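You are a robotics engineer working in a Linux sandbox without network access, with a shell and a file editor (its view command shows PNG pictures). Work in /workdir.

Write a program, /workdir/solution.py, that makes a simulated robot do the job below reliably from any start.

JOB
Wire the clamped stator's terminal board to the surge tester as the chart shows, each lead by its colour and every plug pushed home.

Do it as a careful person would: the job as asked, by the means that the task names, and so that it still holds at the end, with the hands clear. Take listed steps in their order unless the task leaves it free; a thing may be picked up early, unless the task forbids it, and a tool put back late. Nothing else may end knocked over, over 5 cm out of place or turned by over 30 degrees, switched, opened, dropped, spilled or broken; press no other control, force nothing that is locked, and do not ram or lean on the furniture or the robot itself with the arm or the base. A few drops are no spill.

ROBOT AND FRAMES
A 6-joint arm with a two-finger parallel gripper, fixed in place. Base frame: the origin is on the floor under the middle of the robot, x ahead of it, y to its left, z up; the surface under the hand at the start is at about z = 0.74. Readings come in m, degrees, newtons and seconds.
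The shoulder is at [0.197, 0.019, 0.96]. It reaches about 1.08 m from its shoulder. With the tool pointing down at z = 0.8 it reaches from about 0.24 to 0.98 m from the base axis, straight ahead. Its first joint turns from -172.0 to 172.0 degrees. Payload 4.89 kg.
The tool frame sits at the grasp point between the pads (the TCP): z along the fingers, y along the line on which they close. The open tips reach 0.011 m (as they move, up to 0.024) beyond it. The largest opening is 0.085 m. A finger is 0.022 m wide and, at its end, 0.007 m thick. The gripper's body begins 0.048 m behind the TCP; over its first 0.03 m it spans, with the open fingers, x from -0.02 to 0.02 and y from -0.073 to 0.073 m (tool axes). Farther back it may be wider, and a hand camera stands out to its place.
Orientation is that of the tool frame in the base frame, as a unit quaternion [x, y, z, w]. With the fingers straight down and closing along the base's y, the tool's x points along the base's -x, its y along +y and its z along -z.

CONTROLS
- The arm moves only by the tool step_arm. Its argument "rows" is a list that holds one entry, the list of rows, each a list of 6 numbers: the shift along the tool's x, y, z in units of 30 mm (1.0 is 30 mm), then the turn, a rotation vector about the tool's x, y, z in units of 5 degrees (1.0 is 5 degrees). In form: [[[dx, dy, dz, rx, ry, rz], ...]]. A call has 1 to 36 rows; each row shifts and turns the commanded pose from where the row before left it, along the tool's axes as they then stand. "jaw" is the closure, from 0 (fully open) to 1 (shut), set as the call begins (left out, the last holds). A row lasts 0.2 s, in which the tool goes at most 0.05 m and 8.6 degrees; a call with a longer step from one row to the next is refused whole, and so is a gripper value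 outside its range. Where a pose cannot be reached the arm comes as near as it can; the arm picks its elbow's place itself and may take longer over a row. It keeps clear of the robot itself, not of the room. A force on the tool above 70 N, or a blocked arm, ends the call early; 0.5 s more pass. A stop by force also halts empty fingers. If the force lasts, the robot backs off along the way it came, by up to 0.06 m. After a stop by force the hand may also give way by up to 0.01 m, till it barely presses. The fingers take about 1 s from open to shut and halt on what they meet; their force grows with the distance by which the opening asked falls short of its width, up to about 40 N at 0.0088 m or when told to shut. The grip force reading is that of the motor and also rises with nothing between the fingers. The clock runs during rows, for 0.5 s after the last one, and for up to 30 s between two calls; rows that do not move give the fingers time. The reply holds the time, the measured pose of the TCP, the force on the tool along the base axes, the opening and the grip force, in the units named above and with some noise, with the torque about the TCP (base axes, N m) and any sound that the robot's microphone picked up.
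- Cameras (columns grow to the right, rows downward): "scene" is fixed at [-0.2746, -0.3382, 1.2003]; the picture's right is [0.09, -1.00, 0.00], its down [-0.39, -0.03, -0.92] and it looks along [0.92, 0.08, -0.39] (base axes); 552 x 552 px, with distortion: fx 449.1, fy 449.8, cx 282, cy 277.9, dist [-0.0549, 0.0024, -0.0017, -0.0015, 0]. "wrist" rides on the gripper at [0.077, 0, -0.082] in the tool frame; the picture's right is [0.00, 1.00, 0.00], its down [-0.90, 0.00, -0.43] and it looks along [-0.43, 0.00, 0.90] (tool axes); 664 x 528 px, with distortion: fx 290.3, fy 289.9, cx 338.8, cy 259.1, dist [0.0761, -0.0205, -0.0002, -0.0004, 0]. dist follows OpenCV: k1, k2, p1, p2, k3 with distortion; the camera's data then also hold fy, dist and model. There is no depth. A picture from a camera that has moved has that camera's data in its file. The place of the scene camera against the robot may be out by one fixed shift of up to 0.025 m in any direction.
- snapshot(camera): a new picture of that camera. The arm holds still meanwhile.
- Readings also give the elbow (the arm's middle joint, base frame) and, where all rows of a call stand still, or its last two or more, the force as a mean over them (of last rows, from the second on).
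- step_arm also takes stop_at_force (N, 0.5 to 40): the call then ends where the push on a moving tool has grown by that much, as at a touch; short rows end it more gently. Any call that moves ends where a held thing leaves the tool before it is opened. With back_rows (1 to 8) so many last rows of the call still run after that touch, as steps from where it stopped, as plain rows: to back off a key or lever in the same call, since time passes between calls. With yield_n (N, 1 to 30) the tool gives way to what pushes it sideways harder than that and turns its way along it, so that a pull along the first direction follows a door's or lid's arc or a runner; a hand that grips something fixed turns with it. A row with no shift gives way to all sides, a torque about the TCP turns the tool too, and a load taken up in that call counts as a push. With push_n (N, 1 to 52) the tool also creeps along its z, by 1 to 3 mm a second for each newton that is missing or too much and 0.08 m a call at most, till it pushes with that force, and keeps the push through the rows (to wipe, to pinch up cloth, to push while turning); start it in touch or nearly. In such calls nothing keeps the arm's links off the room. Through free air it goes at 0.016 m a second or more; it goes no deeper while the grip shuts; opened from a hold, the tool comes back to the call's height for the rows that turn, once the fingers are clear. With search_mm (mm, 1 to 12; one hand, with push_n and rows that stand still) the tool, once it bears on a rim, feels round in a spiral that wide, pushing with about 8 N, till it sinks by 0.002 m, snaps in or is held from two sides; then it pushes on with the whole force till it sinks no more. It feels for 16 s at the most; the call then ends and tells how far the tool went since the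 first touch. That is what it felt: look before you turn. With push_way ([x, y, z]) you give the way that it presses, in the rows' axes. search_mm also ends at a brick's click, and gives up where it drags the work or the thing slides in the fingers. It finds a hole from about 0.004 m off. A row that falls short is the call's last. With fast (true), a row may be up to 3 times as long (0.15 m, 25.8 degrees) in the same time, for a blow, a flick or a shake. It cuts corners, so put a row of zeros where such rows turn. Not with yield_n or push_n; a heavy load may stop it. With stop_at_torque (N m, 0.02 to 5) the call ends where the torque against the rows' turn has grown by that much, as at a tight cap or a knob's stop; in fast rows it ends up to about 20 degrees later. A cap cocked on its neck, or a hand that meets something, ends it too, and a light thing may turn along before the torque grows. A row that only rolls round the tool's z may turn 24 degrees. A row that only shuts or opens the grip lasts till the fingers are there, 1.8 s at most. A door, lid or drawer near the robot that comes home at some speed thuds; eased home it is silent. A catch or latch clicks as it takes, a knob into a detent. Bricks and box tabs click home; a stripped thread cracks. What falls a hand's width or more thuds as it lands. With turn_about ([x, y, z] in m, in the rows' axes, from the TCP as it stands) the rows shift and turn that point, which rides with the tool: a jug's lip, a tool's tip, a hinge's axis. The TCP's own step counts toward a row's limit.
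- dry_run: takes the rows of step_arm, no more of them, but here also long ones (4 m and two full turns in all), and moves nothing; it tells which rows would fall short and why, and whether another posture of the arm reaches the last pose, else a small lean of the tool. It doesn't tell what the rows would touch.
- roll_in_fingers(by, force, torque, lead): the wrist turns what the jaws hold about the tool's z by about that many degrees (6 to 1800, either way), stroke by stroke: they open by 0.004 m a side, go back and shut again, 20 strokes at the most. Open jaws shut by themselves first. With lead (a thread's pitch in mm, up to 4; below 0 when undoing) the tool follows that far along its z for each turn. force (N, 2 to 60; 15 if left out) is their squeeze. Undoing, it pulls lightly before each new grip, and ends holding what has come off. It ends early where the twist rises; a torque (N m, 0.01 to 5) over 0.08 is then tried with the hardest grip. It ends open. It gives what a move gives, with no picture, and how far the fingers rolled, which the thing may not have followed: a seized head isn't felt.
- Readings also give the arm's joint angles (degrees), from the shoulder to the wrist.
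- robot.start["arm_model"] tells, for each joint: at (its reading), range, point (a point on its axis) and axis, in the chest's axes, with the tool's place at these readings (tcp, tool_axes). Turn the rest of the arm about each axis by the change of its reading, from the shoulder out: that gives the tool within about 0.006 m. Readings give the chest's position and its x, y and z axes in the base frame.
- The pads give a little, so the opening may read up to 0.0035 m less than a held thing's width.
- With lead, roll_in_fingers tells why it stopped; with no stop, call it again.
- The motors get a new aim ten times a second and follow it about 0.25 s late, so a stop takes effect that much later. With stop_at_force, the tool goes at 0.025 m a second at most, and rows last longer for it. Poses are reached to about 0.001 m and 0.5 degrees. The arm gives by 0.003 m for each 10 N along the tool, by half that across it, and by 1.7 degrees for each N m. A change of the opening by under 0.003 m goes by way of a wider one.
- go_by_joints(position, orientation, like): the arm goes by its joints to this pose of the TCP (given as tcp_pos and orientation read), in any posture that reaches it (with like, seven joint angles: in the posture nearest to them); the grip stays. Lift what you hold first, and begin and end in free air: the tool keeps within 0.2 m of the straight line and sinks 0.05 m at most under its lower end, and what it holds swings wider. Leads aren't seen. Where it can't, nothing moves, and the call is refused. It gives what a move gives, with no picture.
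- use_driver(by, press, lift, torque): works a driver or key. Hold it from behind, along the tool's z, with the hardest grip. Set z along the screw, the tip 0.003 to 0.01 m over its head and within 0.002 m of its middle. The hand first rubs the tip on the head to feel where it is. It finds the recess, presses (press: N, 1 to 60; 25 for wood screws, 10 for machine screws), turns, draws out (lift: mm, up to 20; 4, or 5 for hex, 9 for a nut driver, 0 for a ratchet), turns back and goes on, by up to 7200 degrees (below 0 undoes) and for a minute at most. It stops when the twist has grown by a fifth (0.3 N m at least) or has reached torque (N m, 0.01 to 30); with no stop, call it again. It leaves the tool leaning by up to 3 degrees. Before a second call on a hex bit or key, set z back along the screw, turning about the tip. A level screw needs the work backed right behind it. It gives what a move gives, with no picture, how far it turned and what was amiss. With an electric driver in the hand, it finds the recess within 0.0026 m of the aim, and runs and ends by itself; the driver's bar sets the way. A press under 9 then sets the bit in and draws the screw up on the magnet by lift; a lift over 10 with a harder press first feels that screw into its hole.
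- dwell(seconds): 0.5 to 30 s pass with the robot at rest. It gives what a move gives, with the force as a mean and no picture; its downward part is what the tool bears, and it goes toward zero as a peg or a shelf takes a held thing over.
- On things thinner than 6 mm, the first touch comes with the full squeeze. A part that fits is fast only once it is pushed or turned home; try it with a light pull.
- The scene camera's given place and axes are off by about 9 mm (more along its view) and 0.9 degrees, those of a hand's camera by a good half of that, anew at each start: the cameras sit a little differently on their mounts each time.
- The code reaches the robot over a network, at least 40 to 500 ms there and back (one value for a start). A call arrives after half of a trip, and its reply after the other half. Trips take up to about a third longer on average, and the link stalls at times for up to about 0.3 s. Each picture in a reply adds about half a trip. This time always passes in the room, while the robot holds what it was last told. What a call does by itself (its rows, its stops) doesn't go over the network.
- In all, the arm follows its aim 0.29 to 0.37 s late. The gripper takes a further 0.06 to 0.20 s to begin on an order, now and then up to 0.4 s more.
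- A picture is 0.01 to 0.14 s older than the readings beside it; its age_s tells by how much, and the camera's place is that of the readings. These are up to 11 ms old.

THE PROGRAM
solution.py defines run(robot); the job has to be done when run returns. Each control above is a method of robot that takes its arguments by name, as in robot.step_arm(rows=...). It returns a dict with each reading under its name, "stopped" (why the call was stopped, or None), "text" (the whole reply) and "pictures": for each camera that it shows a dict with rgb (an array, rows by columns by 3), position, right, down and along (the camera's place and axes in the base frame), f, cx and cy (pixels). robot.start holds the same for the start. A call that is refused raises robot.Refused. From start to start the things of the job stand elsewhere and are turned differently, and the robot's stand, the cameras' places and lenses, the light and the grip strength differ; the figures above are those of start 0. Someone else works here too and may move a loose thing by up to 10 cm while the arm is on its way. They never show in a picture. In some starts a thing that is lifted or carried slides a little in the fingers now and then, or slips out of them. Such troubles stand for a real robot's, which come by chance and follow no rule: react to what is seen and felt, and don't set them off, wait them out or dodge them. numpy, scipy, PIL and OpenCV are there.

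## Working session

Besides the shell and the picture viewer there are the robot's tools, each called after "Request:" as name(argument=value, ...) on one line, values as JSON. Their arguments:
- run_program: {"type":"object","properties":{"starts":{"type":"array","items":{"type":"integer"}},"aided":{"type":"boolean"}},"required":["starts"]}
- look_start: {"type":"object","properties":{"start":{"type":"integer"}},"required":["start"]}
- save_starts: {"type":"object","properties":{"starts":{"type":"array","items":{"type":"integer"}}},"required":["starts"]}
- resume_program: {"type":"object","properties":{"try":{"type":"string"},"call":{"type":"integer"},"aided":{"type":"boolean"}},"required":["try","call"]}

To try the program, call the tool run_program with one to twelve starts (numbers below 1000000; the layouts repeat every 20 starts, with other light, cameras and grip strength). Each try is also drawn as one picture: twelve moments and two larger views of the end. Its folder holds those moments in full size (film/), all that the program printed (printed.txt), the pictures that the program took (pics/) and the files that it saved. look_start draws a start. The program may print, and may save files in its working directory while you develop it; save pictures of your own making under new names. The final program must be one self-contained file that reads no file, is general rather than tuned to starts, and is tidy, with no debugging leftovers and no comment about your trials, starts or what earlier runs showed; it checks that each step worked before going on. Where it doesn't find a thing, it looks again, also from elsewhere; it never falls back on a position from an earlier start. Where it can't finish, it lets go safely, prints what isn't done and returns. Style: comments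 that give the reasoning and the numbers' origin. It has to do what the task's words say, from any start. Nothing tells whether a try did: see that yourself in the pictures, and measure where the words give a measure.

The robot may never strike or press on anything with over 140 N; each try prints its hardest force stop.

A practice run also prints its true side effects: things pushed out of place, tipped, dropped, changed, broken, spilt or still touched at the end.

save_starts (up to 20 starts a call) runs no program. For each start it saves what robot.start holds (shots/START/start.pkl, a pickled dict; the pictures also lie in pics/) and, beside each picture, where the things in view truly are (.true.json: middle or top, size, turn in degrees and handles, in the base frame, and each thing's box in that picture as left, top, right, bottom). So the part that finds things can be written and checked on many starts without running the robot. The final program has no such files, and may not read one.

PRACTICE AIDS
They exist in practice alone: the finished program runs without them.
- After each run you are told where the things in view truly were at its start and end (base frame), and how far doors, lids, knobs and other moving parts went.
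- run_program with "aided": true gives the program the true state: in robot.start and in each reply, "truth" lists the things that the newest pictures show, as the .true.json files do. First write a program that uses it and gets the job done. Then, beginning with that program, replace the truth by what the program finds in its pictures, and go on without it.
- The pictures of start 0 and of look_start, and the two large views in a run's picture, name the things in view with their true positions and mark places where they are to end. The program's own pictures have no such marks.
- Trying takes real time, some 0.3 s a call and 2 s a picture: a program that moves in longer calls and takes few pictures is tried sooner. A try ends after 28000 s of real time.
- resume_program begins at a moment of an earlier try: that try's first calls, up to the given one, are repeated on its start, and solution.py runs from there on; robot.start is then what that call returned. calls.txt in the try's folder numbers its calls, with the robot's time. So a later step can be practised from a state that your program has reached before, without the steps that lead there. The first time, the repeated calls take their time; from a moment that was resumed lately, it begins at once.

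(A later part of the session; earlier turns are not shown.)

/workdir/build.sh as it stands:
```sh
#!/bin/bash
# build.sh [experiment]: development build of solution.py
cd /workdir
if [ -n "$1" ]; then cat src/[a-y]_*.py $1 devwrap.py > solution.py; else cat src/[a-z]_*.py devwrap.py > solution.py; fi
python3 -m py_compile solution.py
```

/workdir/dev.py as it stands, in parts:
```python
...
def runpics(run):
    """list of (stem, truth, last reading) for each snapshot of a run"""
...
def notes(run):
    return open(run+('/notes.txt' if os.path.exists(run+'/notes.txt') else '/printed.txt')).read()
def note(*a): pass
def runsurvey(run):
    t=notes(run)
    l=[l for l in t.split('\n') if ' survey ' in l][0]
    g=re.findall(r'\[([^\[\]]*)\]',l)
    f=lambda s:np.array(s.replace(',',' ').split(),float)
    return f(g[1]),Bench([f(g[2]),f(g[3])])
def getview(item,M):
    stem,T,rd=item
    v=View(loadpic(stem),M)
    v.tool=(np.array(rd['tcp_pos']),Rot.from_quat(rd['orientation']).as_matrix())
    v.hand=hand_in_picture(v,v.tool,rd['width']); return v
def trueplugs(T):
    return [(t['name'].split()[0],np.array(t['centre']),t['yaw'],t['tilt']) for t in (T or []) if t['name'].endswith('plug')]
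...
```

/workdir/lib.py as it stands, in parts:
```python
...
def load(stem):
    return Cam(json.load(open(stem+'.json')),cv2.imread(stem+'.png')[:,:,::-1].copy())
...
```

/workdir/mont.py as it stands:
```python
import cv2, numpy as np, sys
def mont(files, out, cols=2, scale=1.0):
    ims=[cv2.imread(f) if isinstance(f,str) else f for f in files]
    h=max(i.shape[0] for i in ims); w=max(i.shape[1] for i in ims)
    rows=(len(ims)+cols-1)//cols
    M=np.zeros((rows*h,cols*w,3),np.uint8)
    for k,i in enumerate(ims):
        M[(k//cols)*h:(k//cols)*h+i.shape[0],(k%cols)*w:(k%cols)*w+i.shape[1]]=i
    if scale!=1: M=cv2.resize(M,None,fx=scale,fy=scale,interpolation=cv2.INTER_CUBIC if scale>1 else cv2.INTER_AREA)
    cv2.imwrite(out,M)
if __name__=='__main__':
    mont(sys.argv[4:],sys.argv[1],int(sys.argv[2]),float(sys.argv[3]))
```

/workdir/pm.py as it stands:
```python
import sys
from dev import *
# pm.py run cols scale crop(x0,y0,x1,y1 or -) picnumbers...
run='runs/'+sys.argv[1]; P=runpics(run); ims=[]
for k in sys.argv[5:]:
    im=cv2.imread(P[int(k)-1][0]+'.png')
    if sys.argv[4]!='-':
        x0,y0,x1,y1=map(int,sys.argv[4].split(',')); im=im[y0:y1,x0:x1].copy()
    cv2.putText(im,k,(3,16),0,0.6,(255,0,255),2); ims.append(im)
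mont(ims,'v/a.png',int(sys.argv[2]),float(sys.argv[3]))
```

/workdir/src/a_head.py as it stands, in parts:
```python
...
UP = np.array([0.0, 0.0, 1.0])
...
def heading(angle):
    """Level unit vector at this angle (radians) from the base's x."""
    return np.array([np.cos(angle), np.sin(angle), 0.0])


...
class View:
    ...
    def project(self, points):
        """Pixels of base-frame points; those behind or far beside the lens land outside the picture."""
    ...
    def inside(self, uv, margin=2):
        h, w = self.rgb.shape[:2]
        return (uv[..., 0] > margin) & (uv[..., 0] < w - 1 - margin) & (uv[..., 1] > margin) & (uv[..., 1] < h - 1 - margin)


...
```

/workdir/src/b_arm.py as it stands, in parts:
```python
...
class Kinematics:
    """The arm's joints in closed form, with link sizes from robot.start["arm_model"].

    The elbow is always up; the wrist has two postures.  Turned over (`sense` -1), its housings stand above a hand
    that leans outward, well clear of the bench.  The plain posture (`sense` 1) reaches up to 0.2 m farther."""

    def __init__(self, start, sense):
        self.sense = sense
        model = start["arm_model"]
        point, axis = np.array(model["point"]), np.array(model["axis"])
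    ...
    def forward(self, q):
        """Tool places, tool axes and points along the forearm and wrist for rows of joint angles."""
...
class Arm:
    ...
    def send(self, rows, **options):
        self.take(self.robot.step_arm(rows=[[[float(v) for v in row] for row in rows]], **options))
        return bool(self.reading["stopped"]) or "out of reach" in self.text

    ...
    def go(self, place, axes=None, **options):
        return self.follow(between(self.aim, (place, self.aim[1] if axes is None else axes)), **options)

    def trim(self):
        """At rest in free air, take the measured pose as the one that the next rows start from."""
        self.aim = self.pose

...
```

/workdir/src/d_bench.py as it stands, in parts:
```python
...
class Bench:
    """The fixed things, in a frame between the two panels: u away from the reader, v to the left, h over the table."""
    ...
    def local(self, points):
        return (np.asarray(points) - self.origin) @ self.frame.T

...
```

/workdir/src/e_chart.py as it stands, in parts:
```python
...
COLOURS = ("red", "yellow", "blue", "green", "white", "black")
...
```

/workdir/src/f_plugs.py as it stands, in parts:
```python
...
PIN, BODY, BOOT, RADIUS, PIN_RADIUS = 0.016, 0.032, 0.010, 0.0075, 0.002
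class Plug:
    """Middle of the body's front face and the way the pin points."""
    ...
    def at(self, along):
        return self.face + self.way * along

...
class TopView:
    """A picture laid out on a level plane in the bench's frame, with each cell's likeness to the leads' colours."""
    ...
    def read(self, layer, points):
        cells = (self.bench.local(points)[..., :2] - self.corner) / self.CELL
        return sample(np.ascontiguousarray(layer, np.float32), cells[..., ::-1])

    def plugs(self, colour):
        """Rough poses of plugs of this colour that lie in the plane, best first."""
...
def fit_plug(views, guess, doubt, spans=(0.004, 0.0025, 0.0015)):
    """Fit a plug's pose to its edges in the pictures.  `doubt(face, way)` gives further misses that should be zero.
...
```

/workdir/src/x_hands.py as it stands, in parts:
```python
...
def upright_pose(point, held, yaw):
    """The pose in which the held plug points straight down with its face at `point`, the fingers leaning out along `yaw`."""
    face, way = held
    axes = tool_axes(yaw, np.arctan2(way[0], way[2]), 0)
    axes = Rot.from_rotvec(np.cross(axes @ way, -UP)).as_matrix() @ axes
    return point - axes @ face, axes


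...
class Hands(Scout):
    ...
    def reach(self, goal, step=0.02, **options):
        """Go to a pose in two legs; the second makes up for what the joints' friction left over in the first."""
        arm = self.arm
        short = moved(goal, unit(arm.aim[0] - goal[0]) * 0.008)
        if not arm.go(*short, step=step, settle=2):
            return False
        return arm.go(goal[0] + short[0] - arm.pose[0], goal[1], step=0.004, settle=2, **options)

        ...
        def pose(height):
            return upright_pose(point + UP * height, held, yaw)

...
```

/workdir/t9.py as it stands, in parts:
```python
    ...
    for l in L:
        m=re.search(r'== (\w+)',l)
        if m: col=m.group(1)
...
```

View /workdir/v/b.png

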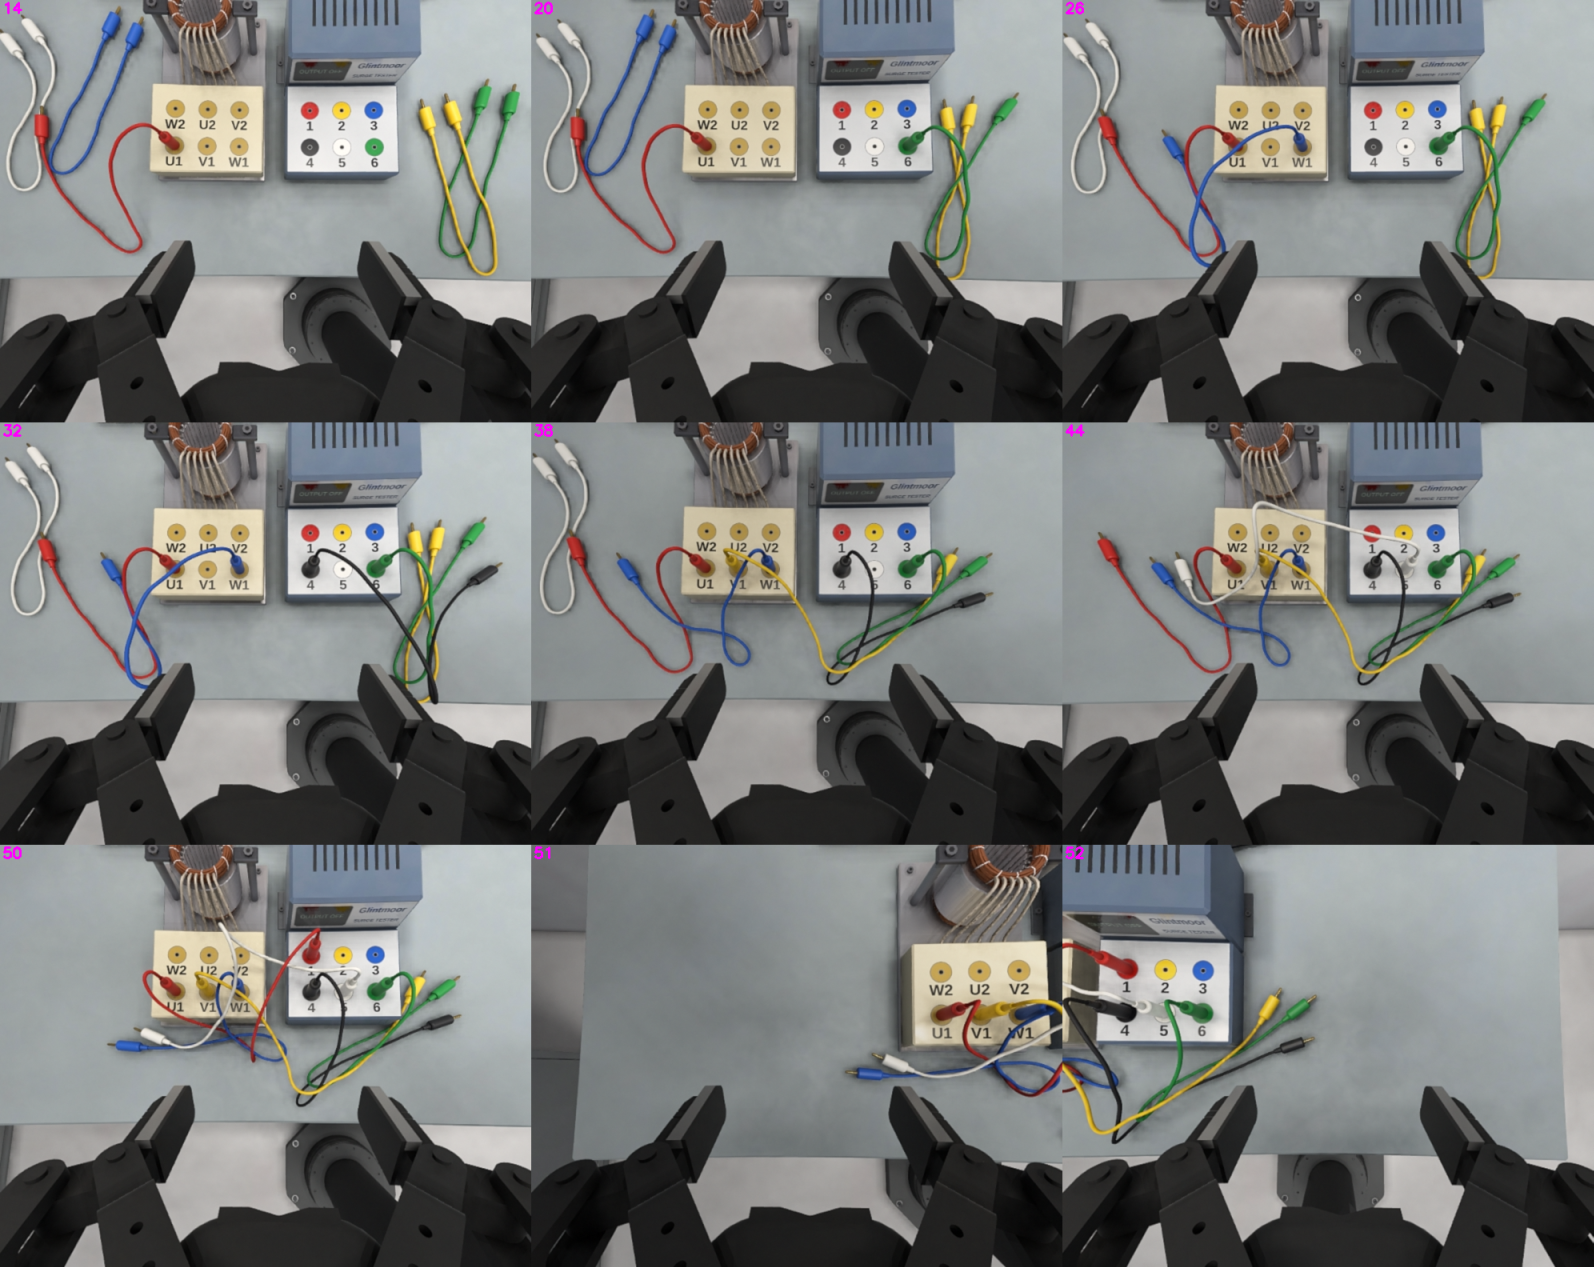

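View /workdir/v/a.png

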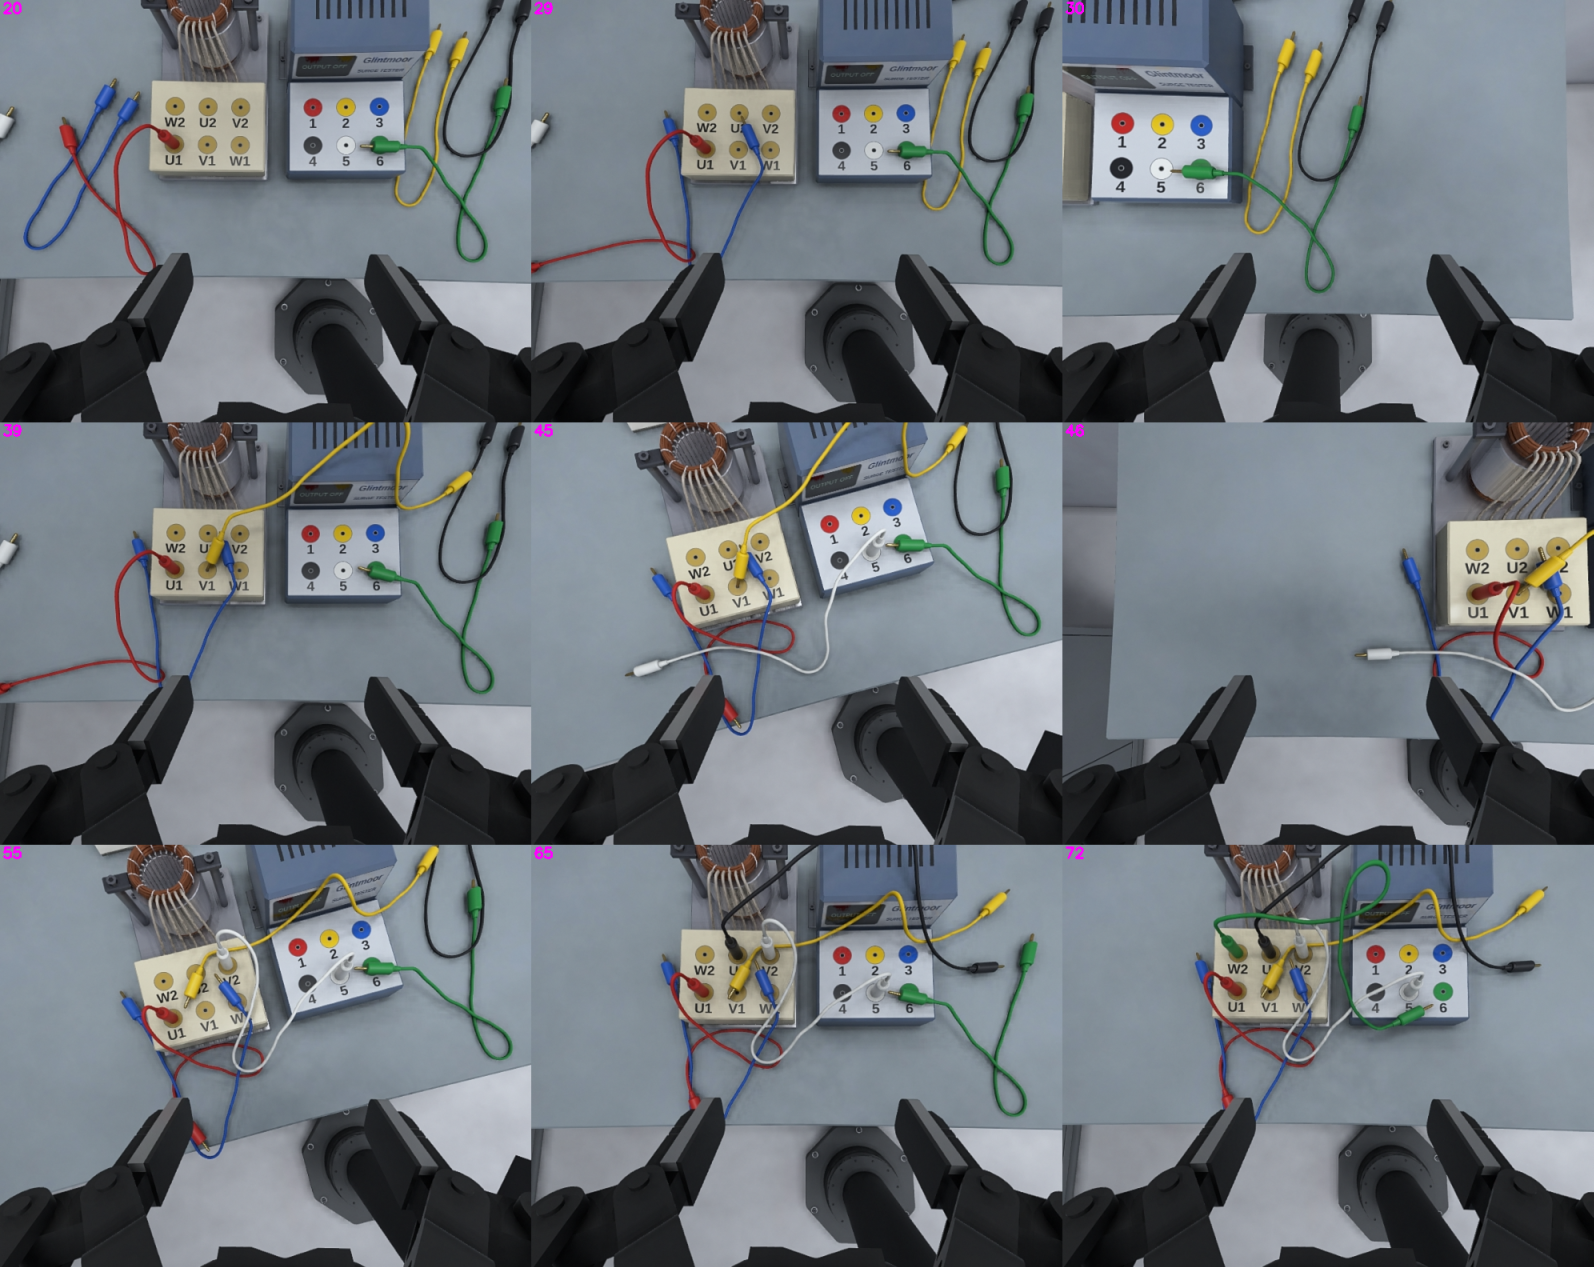

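```bash
cd /workdir && cat > t10.py <<'E'
from dev import *
import sys,pickle
# dataset of in-hand pictures
D=[]
for run in sys.argv[1:]:
    run='runs/'+run; M,b=runsurvey(run); P=runpics(run); col=None; grp=0
    for l in notes(run).split('\n'):
        m=re.search(r'== (\w+)',l)
        if m: col=m.group(1); grp+=1
        if '] held' not in l: continue
        k=int(re.search(r' p(\d+)',l).group(1)); held=[np.array(x.replace(',',' ').split(),float) for x in re.findall(r'\[([^\[\]]*)\]',l)[1:]]
        v=getview(P[k-1],M); place,axes=v.tool
        nom=Plug(col,place+axes@held[0],axes@held[1])
        tp=sorted([t for t in P[k-1][1] if t['name']==col+' plug'],key=lambda t:np.linalg.norm(t['centre']-nom.at(-0.013)))
        tr=None
        if tp and np.linalg.norm(tp[0]['centre']-nom.at(-0.013))<0.03:
            t=tp[0]; d=np.array(t['centre'])-nom.at(-0.013); tr=(d@nom.way,d@np.cross(axes[:,1],nom.way),t['tilt'],np.degrees(np.arccos(-nom.way[2])))
        D.append(dict(run=run,k=k,col=col,grp=grp,held=held,M=M,item=P[k-1],true=tr))
pickle.dump(D,open('held.pkl','wb'))
import itertools
for key,g in itertools.groupby(D,key=lambda d:(d['run'],d['grp'])):
    g=list(g); print(key[0][-7:],g[0]['k'],g[0]['col'][:3],' | '.join('%.1f %.1f t%d/%d'%(d['true'][0]*1000,d['true'][1]*1000,d['true'][2],d['true'][3]) if d['true'] else '-' for d in g))
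E
python3 t10.py 010_start0 010_start4 010_start6 010_start12; python3 -c "
import json
for l in open('/workdir/runs/010_start0/log.jsonl'):
    r=json.loads(l)
    if r.get('truth') and r['call']>40: print([t for t in r['truth'] if 'plug' in t['name']][0]); break"
```

```text
_start0 8 red -0.4 -0.5 t6/5 | 0.0 -0.9 t1/0 | -0.6 -0.5 t0/0
_start0 14 gre - | - | - | -
_start0 23 blu 0.9 -1.3 t6/5 | 0.2 -1.4 t1/0 | 0.5 -1.9 t0/0 | 0.4 -1.6 t0/0
_start0 33 yel 0.6 -1.4 t8/7 | 0.7 -1.6 t1/0 | -0.2 -1.2 t1/0 | 0.3 -1.6 t1/0
_start0 42 whi 0.8 -1.1 t1/0 | 0.6 -1.2 t1/0 | -0.1 -1.6 t1/0
_start0 49 whi 1.2 -2.5 t3/0 | 1.3 -2.8 t3/0 | 0.8 -2.6 t3/0 | 0.9 -2.2 t4/0
_start0 59 bla 0.6 -1.0 t5/4 | 0.5 -0.4 t0/0 | 0.5 -0.5 t1/0 | -0.1 -0.7 t1/0
_start0 69 gre - | - | -
_start4 8 red -1.2 -1.0 t6/5 | -1.5 -0.3 t1/0 | -0.8 -0.4 t0/0 | -0.9 -0.1 t1/0
_start4 22 bla -0.4 -1.7 t6/5 | -0.4 -2.2 t1/0 | 0.3 -2.3 t1/0 | -0.7 -2.2 t1/0
_start4 31 yel -1.3 0.6 t1/0 | -0.5 -0.3 t1/0 | -0.9 0.1 t1/0
_start4 37 whi -1.1 -1.2 t8/7 | -1.7 -1.0 t0/0 | -1.5 -1.0 t0/0
_start4 43 red 0.0 -2.0 t6/4 | 0.1 -1.8 t1/0 | 0.1 -2.2 t1/0
_start4 49 whi 1.0 -2.6 t5/5 | 1.0 -2.3 t1/0 | 0.4 -2.9 t1/0 | 0.6 -2.8 t1/0
_start4 59 bla -0.7 0.8 t6/5 | -1.1 0.9 t2/0 | -0.4 0.6 t1/0
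_start4 67 blu -0.0 -1.5 t6/5 | -0.1 -1.3 t2/0 | -0.4 -1.0 t2/0
_start6 8 red 0.3 -0.1 t0/0 | 0.1 0.1 t0/0 | 0.1 0.4 t0/0
_start6 14 gre - | - | -
_start6 20 blu 1.1 -2.5 t6/5 | 1.2 -2.6 t1/0 | 1.4 -1.5 t1/0 | 1.3 -2.1 t1/0
_start6 29 bla 1.3 -0.1 t6/5 | 0.7 0.4 t1/0 | 1.1 0.0 t1/0
_start6 35 yel 1.2 -0.7 t13/5 | 0.8 -0.3 t10/0 | 0.7 -0.3 t10/0 | 0.4 -0.2 t13/0
_start6 44 whi -0.0 -0.1 t1/0 | 0.2 -0.0 t0/0 | 0.2 0.1 t1/0
_start6 50 red 1.2 -1.3 t6/5 | 1.0 -1.2 t1/0 | 1.4 -1.0 t1/0
_start6 56 whi -0.4 -1.2 t6/6 | -0.3 -1.6 t1/0 | 0.4 -1.2 t1/0
_start6 63 bla 0.5 -1.9 t5/5 | 0.7 -1.4 t1/0 | 1.0 -1.2 t1/0
_start6 70 gre - | - | -
start12 11 red -0.5 0.6 t5/6 | -0.4 0.2 t2/0 | -0.6 0.7 t2/0
start12 17 gre - | - | -
start12 23 blu 0.3 -1.1 t5/4 | 0.5 -1.8 t1/0 | 0.3 -1.1 t1/0
start12 29 bla -1.2 -0.6 t1/0 | -0.5 -0.7 t1/0 | -1.0 -0.1 t0/0
start12 35 yel 0.4 -0.2 t1/0 | -0.5 -0.8 t1/0 | -0.0 -0.0 t1/0
start12 41 whi -1.4 0.4 t5/4 | -1.1 -0.1 t0/0 | -0.7 -0.2 t1/0
start12 47 red -1.4 0.4 t6/5 | -0.6 -0.0 t1/0 | -1.1 0.3 t1/0
{'name': 'red plug', 'centre': [0.658, -0.139, 0.793], 'size': [0.015, 0.015, 0.058], 'yaw': 104.0, 'tilt': 0, 'foot_top_z': [0.764, 0.822]}
```

```bash
cd /workdir && for s in 0 4 6 12; do grep -h 'survey' runs/010_start$s/printed.txt | cut -c1-200;  grep -h '] near\|] grip' runs/010_start$s/printed.txt | awk '/near/{printf "%s h=%s wz=%s ", $2, $(NF-1), $NF} /grip/{print $5,$6,$7,$8,$9}' | head -7; done; grep -h '] in ' runs/010_start0/printed.txt | cut -c1-120 | head -9
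```

```text
[9 p4 t20.0] survey 47 0.1076 [-0.0023  0.0002  0.0012 -0.0023 -0.0081 -0.0046] [array([ 0.6457, -0.1888,  0.781 , -0.7861]), array([ 0.514 , -0.3203,  0.7807, -0.786 ])]
p7 h=0.0078 wz=0.0021 0.0148 [1.0908 0.5835 0.3801] [
p13 h=0.0075 wz=0.0059 0.0144 [-0.5459 0.7686 -1.216 ]
p22 h=0.0089 wz=-0.0024 0.0146 [-0.4676 -0.7217 -0.3069] [-0.07
p32 h=0.0082 wz=-0.0019 0.0148 [-0.1341 -0.4852 -0.4874] [-0.02
p41 h=0.0082 wz=-0.009 0.0148 [-0.0327 -1.16 -0.192 ]
p48 h=0.0098 wz=-0.004 0.0147 [ 0.8011 -1.1449 -0.3728]
p58 h=0.0077 wz=0.013 0.015 [-0.158 0.175 -0.0127] [
[9 p4 t19.1] survey 48 0.1112 [ 0.001  -0.0057  0.0091 -0.014  -0.0099  0.0011] [array([ 0.7165, -0.1195,  0.7807, -0.7901]), array([ 0.5844, -0.2503,  0.7809, -0.7893])]
p7 h=0.0106 wz=-0.0752 0.0151 [ 1.1789 -0.5025 0.738
p17 h=0.0092 wz=-0.0424 0.0 [ 0.634 -0.8399 11.2539]
p19 h=0.0091 wz=-0.0546 0.0 [-1.2547 0.4586 10.9884] [0.1
p21 h=0.0092 wz=-0.0112 0.0148 [-0.2274 -0.0295 0.2768] [0.14
p30 h=0.007 wz=0.0202 0.0148 [-0.3872 -0.2996 1.0113] [-0.07
p36 h=0.0067 wz=0.0002 0.0147 [ 0.132 -1.1407 5.3406]
p42 h=0.0092 wz=-0.0138 0.0147 [ 0.0296 1.3022 -0.3976]
[9 p4 t19.9] survey 47 0.0614 [-0.0042 -0.0063 -0.0001 -0.0041  0.0091  0.0081] [array([ 0.645 , -0.1885,  0.7803, -0.7865]), array([ 0.5134, -0.3198,  0.7802, -0.7866])]
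p7 h=0.0073 wz=0.0041 0.0148 [-0.7171 0.3375 -0.0428] [-0.02
p13 h=0.0075 wz=0.0019 0.0152 [ 0.5213 -0.4171 -0.1059]
p19 h=0.0097 wz=-0.0141 0.0146 [0.3051 0.1192 1.3398] [-0.18
p28 h=0.0077 wz=0.0105 0.0148 [-0.8398 0.3183 0.379 ]
p34 h=0.0074 wz=0.172 0.0146 [-0.0595 1.0047 0.2264] [
p43 h=0.0077 wz=0.0011 0.0148 [ 0.293 -0.6003 0.0298]
p49 h=0.0088 wz=0.0059 0.0149 [-0.5189 0.5702 0.2355] [
[15 p7 t37.7] survey 46 0.0796 [-0.0018  0.0059 -0.0045  0.0065 -0.0071 -0.0015] [array([ 0.6464, -0.1182,  0.7808, -0.7854]), array([ 0.5148, -0.2498,  0.7807, -0.7856])]
p10 h=0.0069 wz=-0.0342 0.0152 [1.2211 1.2365 2.5733] [0.73
p16 h=0.0081 wz=0.0063 0.0147 [-0.1992 -0.827 -0.8245] [-0.1
p22 h=0.0088 wz=-0.0097 0.0147 [-0.228 0.127 0.1045] [-0.02
p28 h=0.0075 wz=0.0138 0.0147 [-0.5452 -0.4774 -0.3322] [0.06
p34 h=0.0093 wz=-0.0145 0.0151 [ 0.727 -0.4302 0.1006]
p40 h=0.0073 wz=-0.0048 0.0147 [-0.3308 0.4524 -0.014 ]
p46 h=0.0071 wz=0.0111 0.0151 [ 0.216 0.2039 -0.1275]
[25 p10 t53.0] in [-0.7571  0.1285 10.5716] [-0.16  0.15  0.01] [-2.53  2.45  2.19]
[45 p16 t94.6] in [-0.5577 -0.2926 12.7566] [ 0.12 -0.15 -0.17] [-0.3  0.2  0.8]
[55 p19 t112.7] in [-0.1871  0.2166  9.8574] [ 0.    0.05 -0.01] [-0.06  0.27  0.04]
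[75 p25 t154.4] in [-0.0834 -0.1371 15.3674] [-0.17  0.28  0.02] [-0.1  0.2 -0.6]
[84 p28 t169.7] in [ 0.1978 -0.034  15.7944] [-0.21  0.24 -0.09] [-0.8 -0.6  0.7]
[105 p35 t212.3] in [-0.6517 -0.2492 14.2847] [-0.07  0.01 -0.17] [-0.5  2.   0.6]
[114 p38 t227.9] in [ 0.5769 -0.6208 14.8816] [-0.15 -0.01 -0.17] [-0.1  1.1  0.5]
[136 p44 t283.1] in [-0.7017 -0.4232 11.1524] [ 0.09 -0.09 -0.16] [-1.48 -2.77  2.08]
[159 p51 t335.5] in [ 0.0644 -0.0088 12.1395] [-0.08  0.35 -0.2 ] [-2.17  2.25  2.54]
```

```bash
cd /workdir && sed -n 1,14p runs/010_start12/printed.txt | cut -c1-220 && cat > mkres.py <<'E'
import sys,re
from dev import *
# mkres.py RUN : header that restores the survey of a run
run='runs/'+sys.argv[1]; t=notes(run); l=[l for l in t.split('\n') if ' survey ' in l][0]
g=[np.array(x.replace(',',' ').split(),float).tolist() for x in re.findall(r'\[([^\[\]]*)\]',l)[1:4]]
import pickle; st=pickle.load(open('shots/%d/start.pkl'%(int(sys.argv[1].split('start')[1])%20),'rb'))
print('_M=np.array(%r); _P=[np.array(%r),np.array(%r)]'%tuple(g))
print('_AM=%r'%json.loads(json.dumps(st['arm_model'],default=lambda o:np.asarray(o).tolist())))
print('''def _restore(cls,robot):
    robot.start.setdefault('arm_model',_AM); J=cls(robot); J.arm.mount=_M; J.bench=Bench(_P); return J
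_WANT=['green','black','white','red','yellow','blue','red','yellow','blue','black','white','green']''')
E
python3 mkres.py 010_start12 > exp7.py && cat >> exp7.py <<'E'
def run(robot):
    J=_restore(Hands,robot); arm=J.arm; b=J.bench
    held=(np.array([0.0055,0,0.0375]),np.array([0.5,0,0.866]))
    held=_H; socket=3; yaw=b.yaw+np.radians(50); point=b.sockets[socket]
    def face(): return ((arm.pose[0]+arm.pose[1]@held[0]-point)*1000).round(1)
    for dx,dy in ((0,0),(0.002,0),(0,0.003),(-0.003,0),(0,-0.004),(0.004,0.003)):
        off=heading(yaw)*dx+heading(yaw+np.pi/2)*dy
        J.reach(upright_pose(point+off+UP*(PIN+0.002),held,yaw)); t=arm.reading['time_s']
        arm.send([np.zeros(6)]*2,push_n=8,search_mm=7,push_way=list(held[1]))
        arm.trim()
        note(dx,dy,face(),arm.force,arm.reading['time_s']-t,[l for l in arm.text.split('\n') if 'felt' in l or 'search' in l or 'went' in l],[x['tilt'] for x in arm.reading['truth'] if x['name']=='red plug'])
        arm.go(arm.aim[0]+UP*(0.028-face()[2]/1000),step=0.004,settle=2,stop_at_force=20); note('up',face(),arm.force); arm.trim()
    J.reach(upright_pose(point+UP*(PIN+0.002),held,yaw)); t=arm.reading['time_s']
    arm.send([np.zeros(6)]*2,push_n=22,search_mm=7,push_way=list(held[1])); arm.trim()
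    note('full',face(),arm.force,arm.reading['time_s']-t)
    for k in range(12):
        arm.go(arm.aim[0]+UP*0.0012,step=0.002,settle=3); note('pull',face(),arm.force)
E
H=$(grep -m1 '] held' runs/010_start12/printed.txt | python3 -c "
import sys,re;print('_H=[np.array(%s),np.array(%s)]'%tuple([float(v) for v in x.split()] for x in re.findall(r'\[([^\[\]]*)\]',sys.stdin.read())[1:]))"); echo $H >> exp7.py; ./build.sh exp7.py
```

```text
[15 p7 t37.7] survey 46 0.0796 [-0.0018  0.0059 -0.0045  0.0065 -0.0071 -0.0015] [array([ 0.6464, -0.1182,  0.7808, -0.7854]), array([ 0.5148, -0.2498,  0.7807, -0.7856])]
[17 p8 t42.2] ['green', 'black', 'white', 'red', 'yellow', 'blue', 'red', 'yellow', 'blue', 'black', 'white', 'green']
[19 p9 t46.5] == red 3 2 2
[19 p9 t46.5] plan 0.1321 -1 30.0 50.0 [0.0304 0.3016 0.0063]
[21 p10 t51.5] near 1.0 1.0 [-0.025   0.2874  0.1782] [ 0.0462 -0.0808 -0.0926] 0.0069 -0.0342
[24 p10 t58.6] grip 0.0152 [1.2211 1.2365 2.5733] [0.73 1.5  5.03]
[26 p11 t64.7] held [0.002  0.     0.0383] [ 0.4983 -0.      0.867 ]
[27 p11 t67.8] carried True 0.0146 [ 0.16 -0.22  0.07] [ 0.09 -0.11 -0.49]
[28 p12 t67.8] held [0.002  0.     0.0383] [ 0.4983 -0.      0.867 ]
[30 p13 t71.3] held [0.002  0.     0.0383] [ 0.4983 -0.      0.867 ]
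[31 p13 t74.6] in [-0.0253 -0.4169 10.1345] [-0.09 -0.29 -0.3 ] [1.45 0.48 2.48]
   [32] t=77.5 None ['heard: snap']
[32 p13 t77.5] home [ 0.1021 -0.0822 -1.2435] [ 0.36  0.7  16.81] True
[35 p13 t84.5] back [-0.14  0.16 -0.11] [ 0.  -0.4 -0.2]
```

Request:
resume_program(try="010_start12", call=29, aided=true)

```text
start 12: the program ran to its end; ended at 203 s after 39 calls; force stops 0; side effects: surge lead red b is still touched; picture: runs/011_start12/film.png
truly, at the start (base frame, m): red test lead middle [0.716, 0.126, 0.743]; red plug middle [0.831, 0.045, 0.747], turned -133.0 degrees; red plug middle [0.805, 0.017, 0.748], turned -132.0 degrees; yellow test lead middle [0.311, -0.312, 0.745]; yellow plug middle [0.42, -0.4, 0.747], turned -119.0 degrees; blue test lead middle [0.805, -0.01, 0.743]; blue plug middle [0.878, -0.13, 0.747], turned -157.0 degrees; blue plug middle [0.843, -0.145, 0.747], turned -157.0 degrees; black test lead middle [0.167, -0.476, 0.743]; black plug middle [0.307, -0.485, 0.747], turned -102.0 degrees; black plug middle [0.299, -0.523, 0.747], turned -102.0 degrees; white test lead middle [0.846, 0.055, 0.743]; white plug middle [0.953, -0.001, 0.747], turned -97.0 degrees; white plug middle [0.949, -0.039, 0.747], turned -97.0 degrees; green test lead middle [0.322, -0.335, 0.743]; green plug middle [0.403, -0.447, 0.747], turned -153.0 degrees
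truly, at the end (base frame, m): red test lead middle [0.666, 0.045, 0.778]; red plug middle [0.824, 0.055, 0.748], turned -124.0 degrees; red plug middle [0.658, -0.068, 0.808], turned 107.0 degrees; yellow test lead middle [0.311, -0.312, 0.745]; blue test lead middle [0.805, -0.011, 0.743]; blue plug middle [0.878, -0.131, 0.748], turned -157.0 degrees; blue plug middle [0.843, -0.145, 0.748], turned -157.0 degrees; black test lead middle [0.167, -0.476, 0.743]; black plug middle [0.307, -0.485, 0.747], turned -102.0 degrees; white test lead middle [0.847, 0.055, 0.743]; white plug middle [0.953, -0.001, 0.747], turned -97.0 degrees; white plug middle [0.949, -0.039, 0.747], turned -97.0 degrees; green test lead middle [0.322, -0.335, 0.743]; wiring chart middle [0.863, -0.361, 0.873], turned -133.0 degrees
```

```bash
cd /workdir && cut -c1-250 runs/011_start12/notes.txt; python3 -c "
import json
seen=set()
for l in open('/workdir/runs/011_start12/log.jsonl'):
    r=json.loads(l)
    if r['kw'].get('search_mm'): print(r['stopped'], r['extra'], [k for k in r if k not in seen]); seen|=set(r)"
```

```text
[3 p0 t83.5]   ~ stopped in row 2: it sank and bears again, or is held from t ['the tool went since the first touch: [-0.0017, 0.001, -0.0032]']
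[3 p0 t83.5] 0 0 [-0.8  1.1  2.2] [-0.93  0.19  5.93] 10.7 ['the tool went since the first touch: [-0.0017, 0.001, -0.0032]'] [90, 3]
[4 p0 t86.6] up [-1.1  1.5 27.6] [ 0.13 -0.06 -0.03]
[7 p0 t96.7]   ~ stopped in row 2: it sank and bears again, or is held from t ['the tool went since the first touch: [-0.0022, 0.0009, -0.011]']
[7 p0 t96.7] 0.002 0 [-0.4  0.5  2.7] [-0.32 -0.14  5.31] 6.2 ['the tool went since the first touch: [-0.0022, 0.0009, -0.011]'] [90, 1]
[8 p0 t99.7] up [-0.4  1.  27.4] [ 0.02  0.   -0.39]
[11 p0 t109.9]   ~ stopped in row 2: it sank and bears again, or is held from t ['the tool went since the first touch: [-0.0018, -0.0018, -0.0114]']
[11 p0 t109.9] 0 0.003 [-1.   0.4  2.7] [-0.47 -0.13  5.35] 6.3 ['the tool went since the first touch: [-0.0018, -0.0018, -0.0114]'] [90, 2]
[12 p0 t112.9] up [-0.4  0.  27.6] [ 0.28 -0.05 -0.09]
[15 p0 t121.1]   ~ stopped in row 2: it sank and bears again, or is held from t ['the tool went since the first touch: [0.0003, 0.001, -0.0112]']
[15 p0 t121.1] -0.003 0 [-1.1 -0.1  2.7] [-0.05 -0.01  3.7 ] 4.2 ['the tool went since the first touch: [0.0003, 0.001, -0.0112]'] [90, 2]
[16 p0 t124.1] up [-1.   0.1 28. ] [ 0.17  0.37 -0.09]
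[19 p0 t137.2]   ~ stopped in row 2: it sank and bears again, or is held from t ['the tool went since the first touch: [0.0003, 0.0045, -0.0104]']
[19 p0 t137.2] 0 -0.004 [1.2 0.4 3.2] [-0.32  0.02  6.32] 9.2 ['the tool went since the first touch: [0.0003, 0.0045, -0.0104]'] [90, 3]
[20 p0 t140.2] up [ 1.3  0.5 28.2] [-0.08 -0.3  -0.22]
[23 p0 t163.0]   ~ stopped in row 2: it sank and bears again, or is held from t ['the tool went since the first touch: [-0.0065, -0.0033, -0.0107]']
[23 p0 t163.0] 0.004 0.003 [-2.4  0.   2.6] [ 0.18 -0.01  7.16] 18.9 ['the tool went since the first touch: [-0.0065, -0.0033, -0.0107]'] [90, 4]
[24 p0 t166.0] up [-2.   0.1 27.6] [-0.03  0.37  0.11]
[27 p0 t180.3]   ~ stopped in row 2: it sank and bears again, or is held from t ['the tool went since the first touch: [-0.0027, 0.0, -0.0173]', 'heard: snap']
[27 p0 t180.3] full [-0.4 -0.  -4.6] [-0.11 -0.07  7.51] 10.4
[28 p0 t182.2] pull [-0.5 -0.  -4.6] [ 0.7   0.   -2.54]
[29 p0 t184.0] pull [-0.4 -0.  -4.6] [-0.49 -0.35 -6.51]
[30 p0 t185.9] pull [-0.   0.1 -3. ] [-2.19 -0.26 -9.13]
[31 p0 t187.7] pull [-0.1  0.4 -2.3] [ 0.24 -0.89 -8.59]
[32 p0 t189.5] pull [-0.4  0.3  1.3] [-1.37 -0.71 -5.46]
[33 p0 t191.4] pull [-0.4  0.3  1.3] [-0.94 -0.07 -3.67]
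[34 p0 t193.2] pull [-0.1 -0.1  3.3] [-1.2   0.14 -3.3 ]
[35 p0 t195.1] pull [-0.3 -0.   4.5] [-0.86  0.09 -3.61]
[36 p0 t197.0]   ~  ['heard: pop']
[36 p0 t197.0] pull [-0.3 -0.   6.6] [-1.01  0.16 -1.11]
[37 p0 t198.8] pull [-0.5  0.1  7.5] [-0.17  0.16 -0.43]
[38 p0 t200.7] pull [-0.3  0.3  8.5] [ 0.17 -0.08 -0.02]
[39 p0 t202.5] pull [-0.5  0.3 10.1] [-0.18  0.22 -0.09]
stopped in row 2: it sank and bears again, or is held from two sides; the commanded pose is now the measured one ['the tool went since the first touch: [-0.0017, 0.001, -0.0032]', 'stopped in row 2: it sank and bears again, or is held from two sides; the commanded pose is now the measured one'] ['stopped', 'time_s', 'tcp_pos', 'orientation', 'wrist_force', 'mean force', 'wrist_torque', 'width', 'gripper_force', 'joint angles', 'elbow', "joints allow a turn about the tool's z of", 'the tool went since the first touch', 'chest position', 'chest axes', 'stopped in row 2', 'truth', 'call', 'name', 'kw', 'nrows', 'extra']
stopped in row 2: it sank and bears again, or is held from two sides; the commanded pose is now the measured one ['the tool went since the first touch: [-0.0022, 0.0009, -0.011]', 'stopped in row 2: it sank and bears again, or is held from two sides; the commanded pose is now the measured one'] []
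stopped in row 2: it sank and bears again, or is held from two sides; the commanded pose is now the measured one ['the tool went since the first touch: [-0.0018, -0.0018, -0.0114]', 'stopped in row 2: it sank and bears again, or is held from two sides; the commanded pose is now the measured one'] []
stopped in row 2: it sank and bears again, or is held from two sides; the commanded pose is now the measured one ['the tool went since the first touch: [0.0003, 0.001, -0.0112]', 'stopped in row 2: it sank and bears again, or is held from two sides; the commanded pose is now the measured one'] []
stopped in row 2: it sank and bears again, or is held from two sides; the commanded pose is now the measured one ['the tool went since the first touch: [0.0003, 0.0045, -0.0104]', 'stopped in row 2: it sank and bears again, or is held from two sides; the commanded pose is now the measured one'] []
stopped in row 2: it sank and bears again, or is held from two sides; the commanded pose is now the measured one ['the tool went since the first touch: [-0.0065, -0.0033, -0.0107]', 'stopped in row 2: it sank and bears again, or is held from two sides; the commanded pose is now the measured one'] []
stopped in row 2: it sank and bears again, or is held from two sides; the commanded pose is now the measured one ['the tool went since the first touch: [-0.0027, 0.0, -0.0173]', 'heard: snap', 'stopped in row 2: it sank and bears again, or is held from two sides; the commanded pose is now the measured one'] ['heard']
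```

```bash
cd /workdir && cat > t11.py <<'E'
from dev import *
import pickle
for run,k,col,sv in (('010_start0',30,'black',-.3),('010_start4',15,'green',-.3),('010_start4',71,'green',-.3)):
    run='runs/'+run; M,b=runsurvey(run); P=runpics(run); v=getview(P[k-1],M)
    top=TopView(v,b,RADIUS,b.at(0,sv),0.33); 
    like=top.like[...,COLOURS.index(col)]
    print(col,like.max(),[(round(p.quality,2),b.local(p.face).round(2),round(fit_plug([v],p,lambda f,w:[(f[2]-p.face[2])/.001,w[2]/.03]).quality,2)) for p in top.plugs(col)])
    print([(c,v.project(x).round(),v.rgb[tuple(v.project(x).astype(int)[::-1])]) for c,x,_,_ in trueplugs(P[k-1][1]) if c==col and v.inside(v.project(x))])
run='runs/010_start4'; M,b=runsurvey(run)
st=pickle.load(open('shots/4/start.pkl','rb')); kin=Kinematics(st,1)
for l in open(run+'/log.jsonl'):
    r=json.loads(l)
    if r['call']==115:
        q=np.radians(np.delete(r['joint angles'],2)); print(r['joint angles'],b.local(np.array(r['elbow'])),b.local(kin.forward(q)[2][0]),b.local(kin.base),kin.upper,kin.fore,kin.offset,kin.wrist,kin.tool)
E
python3 t11.py; python3 pm.py 010_start4 3 0.7 - 15 16 17 19 63 64; ls runs/010_start4/film
```

```text
black 1.0 [(np.float32(1.61), array([ 0.2 , -0.36,  0.01]), np.float64(0.61)), (np.float32(1.19), array([ 0.21, -0.32,  0.01]), np.float64(0.39)), (np.float32(1.15), array([ 0.15, -0.18,  0.01]), np.float64(0.42)), (np.float32(0.97), array([-0.06, -0.18,  0.01]), np.float64(0.36)), (np.float32(0.91), array([ 0.08, -0.18,  0.01]), np.float64(0.61))]
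[('black', array([368.,   6.]), array([43, 45, 51], dtype=uint8)), ('black', array([404.,  18.]), array([44, 46, 51], dtype=uint8))]
green 1.0 [(np.float32(1.21), array([ 0.2 , -0.28,  0.01]), np.float64(0.58)), (np.float32(1.14), array([ 0.2 , -0.32,  0.01]), np.float64(0.52))]
[]
green 1.0 [(np.float32(1.22), array([ 0.2 , -0.29,  0.01]), np.float64(0.61)), (np.float32(1.2), array([ 0.2 , -0.32,  0.01]), np.float64(0.58))]
[]
[5.9, 75.3, 0.0, 56.9, 185.3, 125.0, -156.8] [-0.2975  0.0355  0.3267] [[-0.1979  0.1443  0.1959]
 [-0.1068  0.2573  0.0642]
 [-0.2111  0.3414  0.0642]
 [-0.1734  0.3881  0.1443]] [-0.5469 -0.289   0.2197] 0.42502993531967415 0.39200225989951243 0.133948 0.10006344999999997 0.24204479999999998
00_0s.png
01_26s.png
02_47s.png
03_75s.png
04_104s.png
05_130s.png
06_167s.png
07_198s.png
08_253s.png
09_326s.png
10_391s.png
11_474s.png
```

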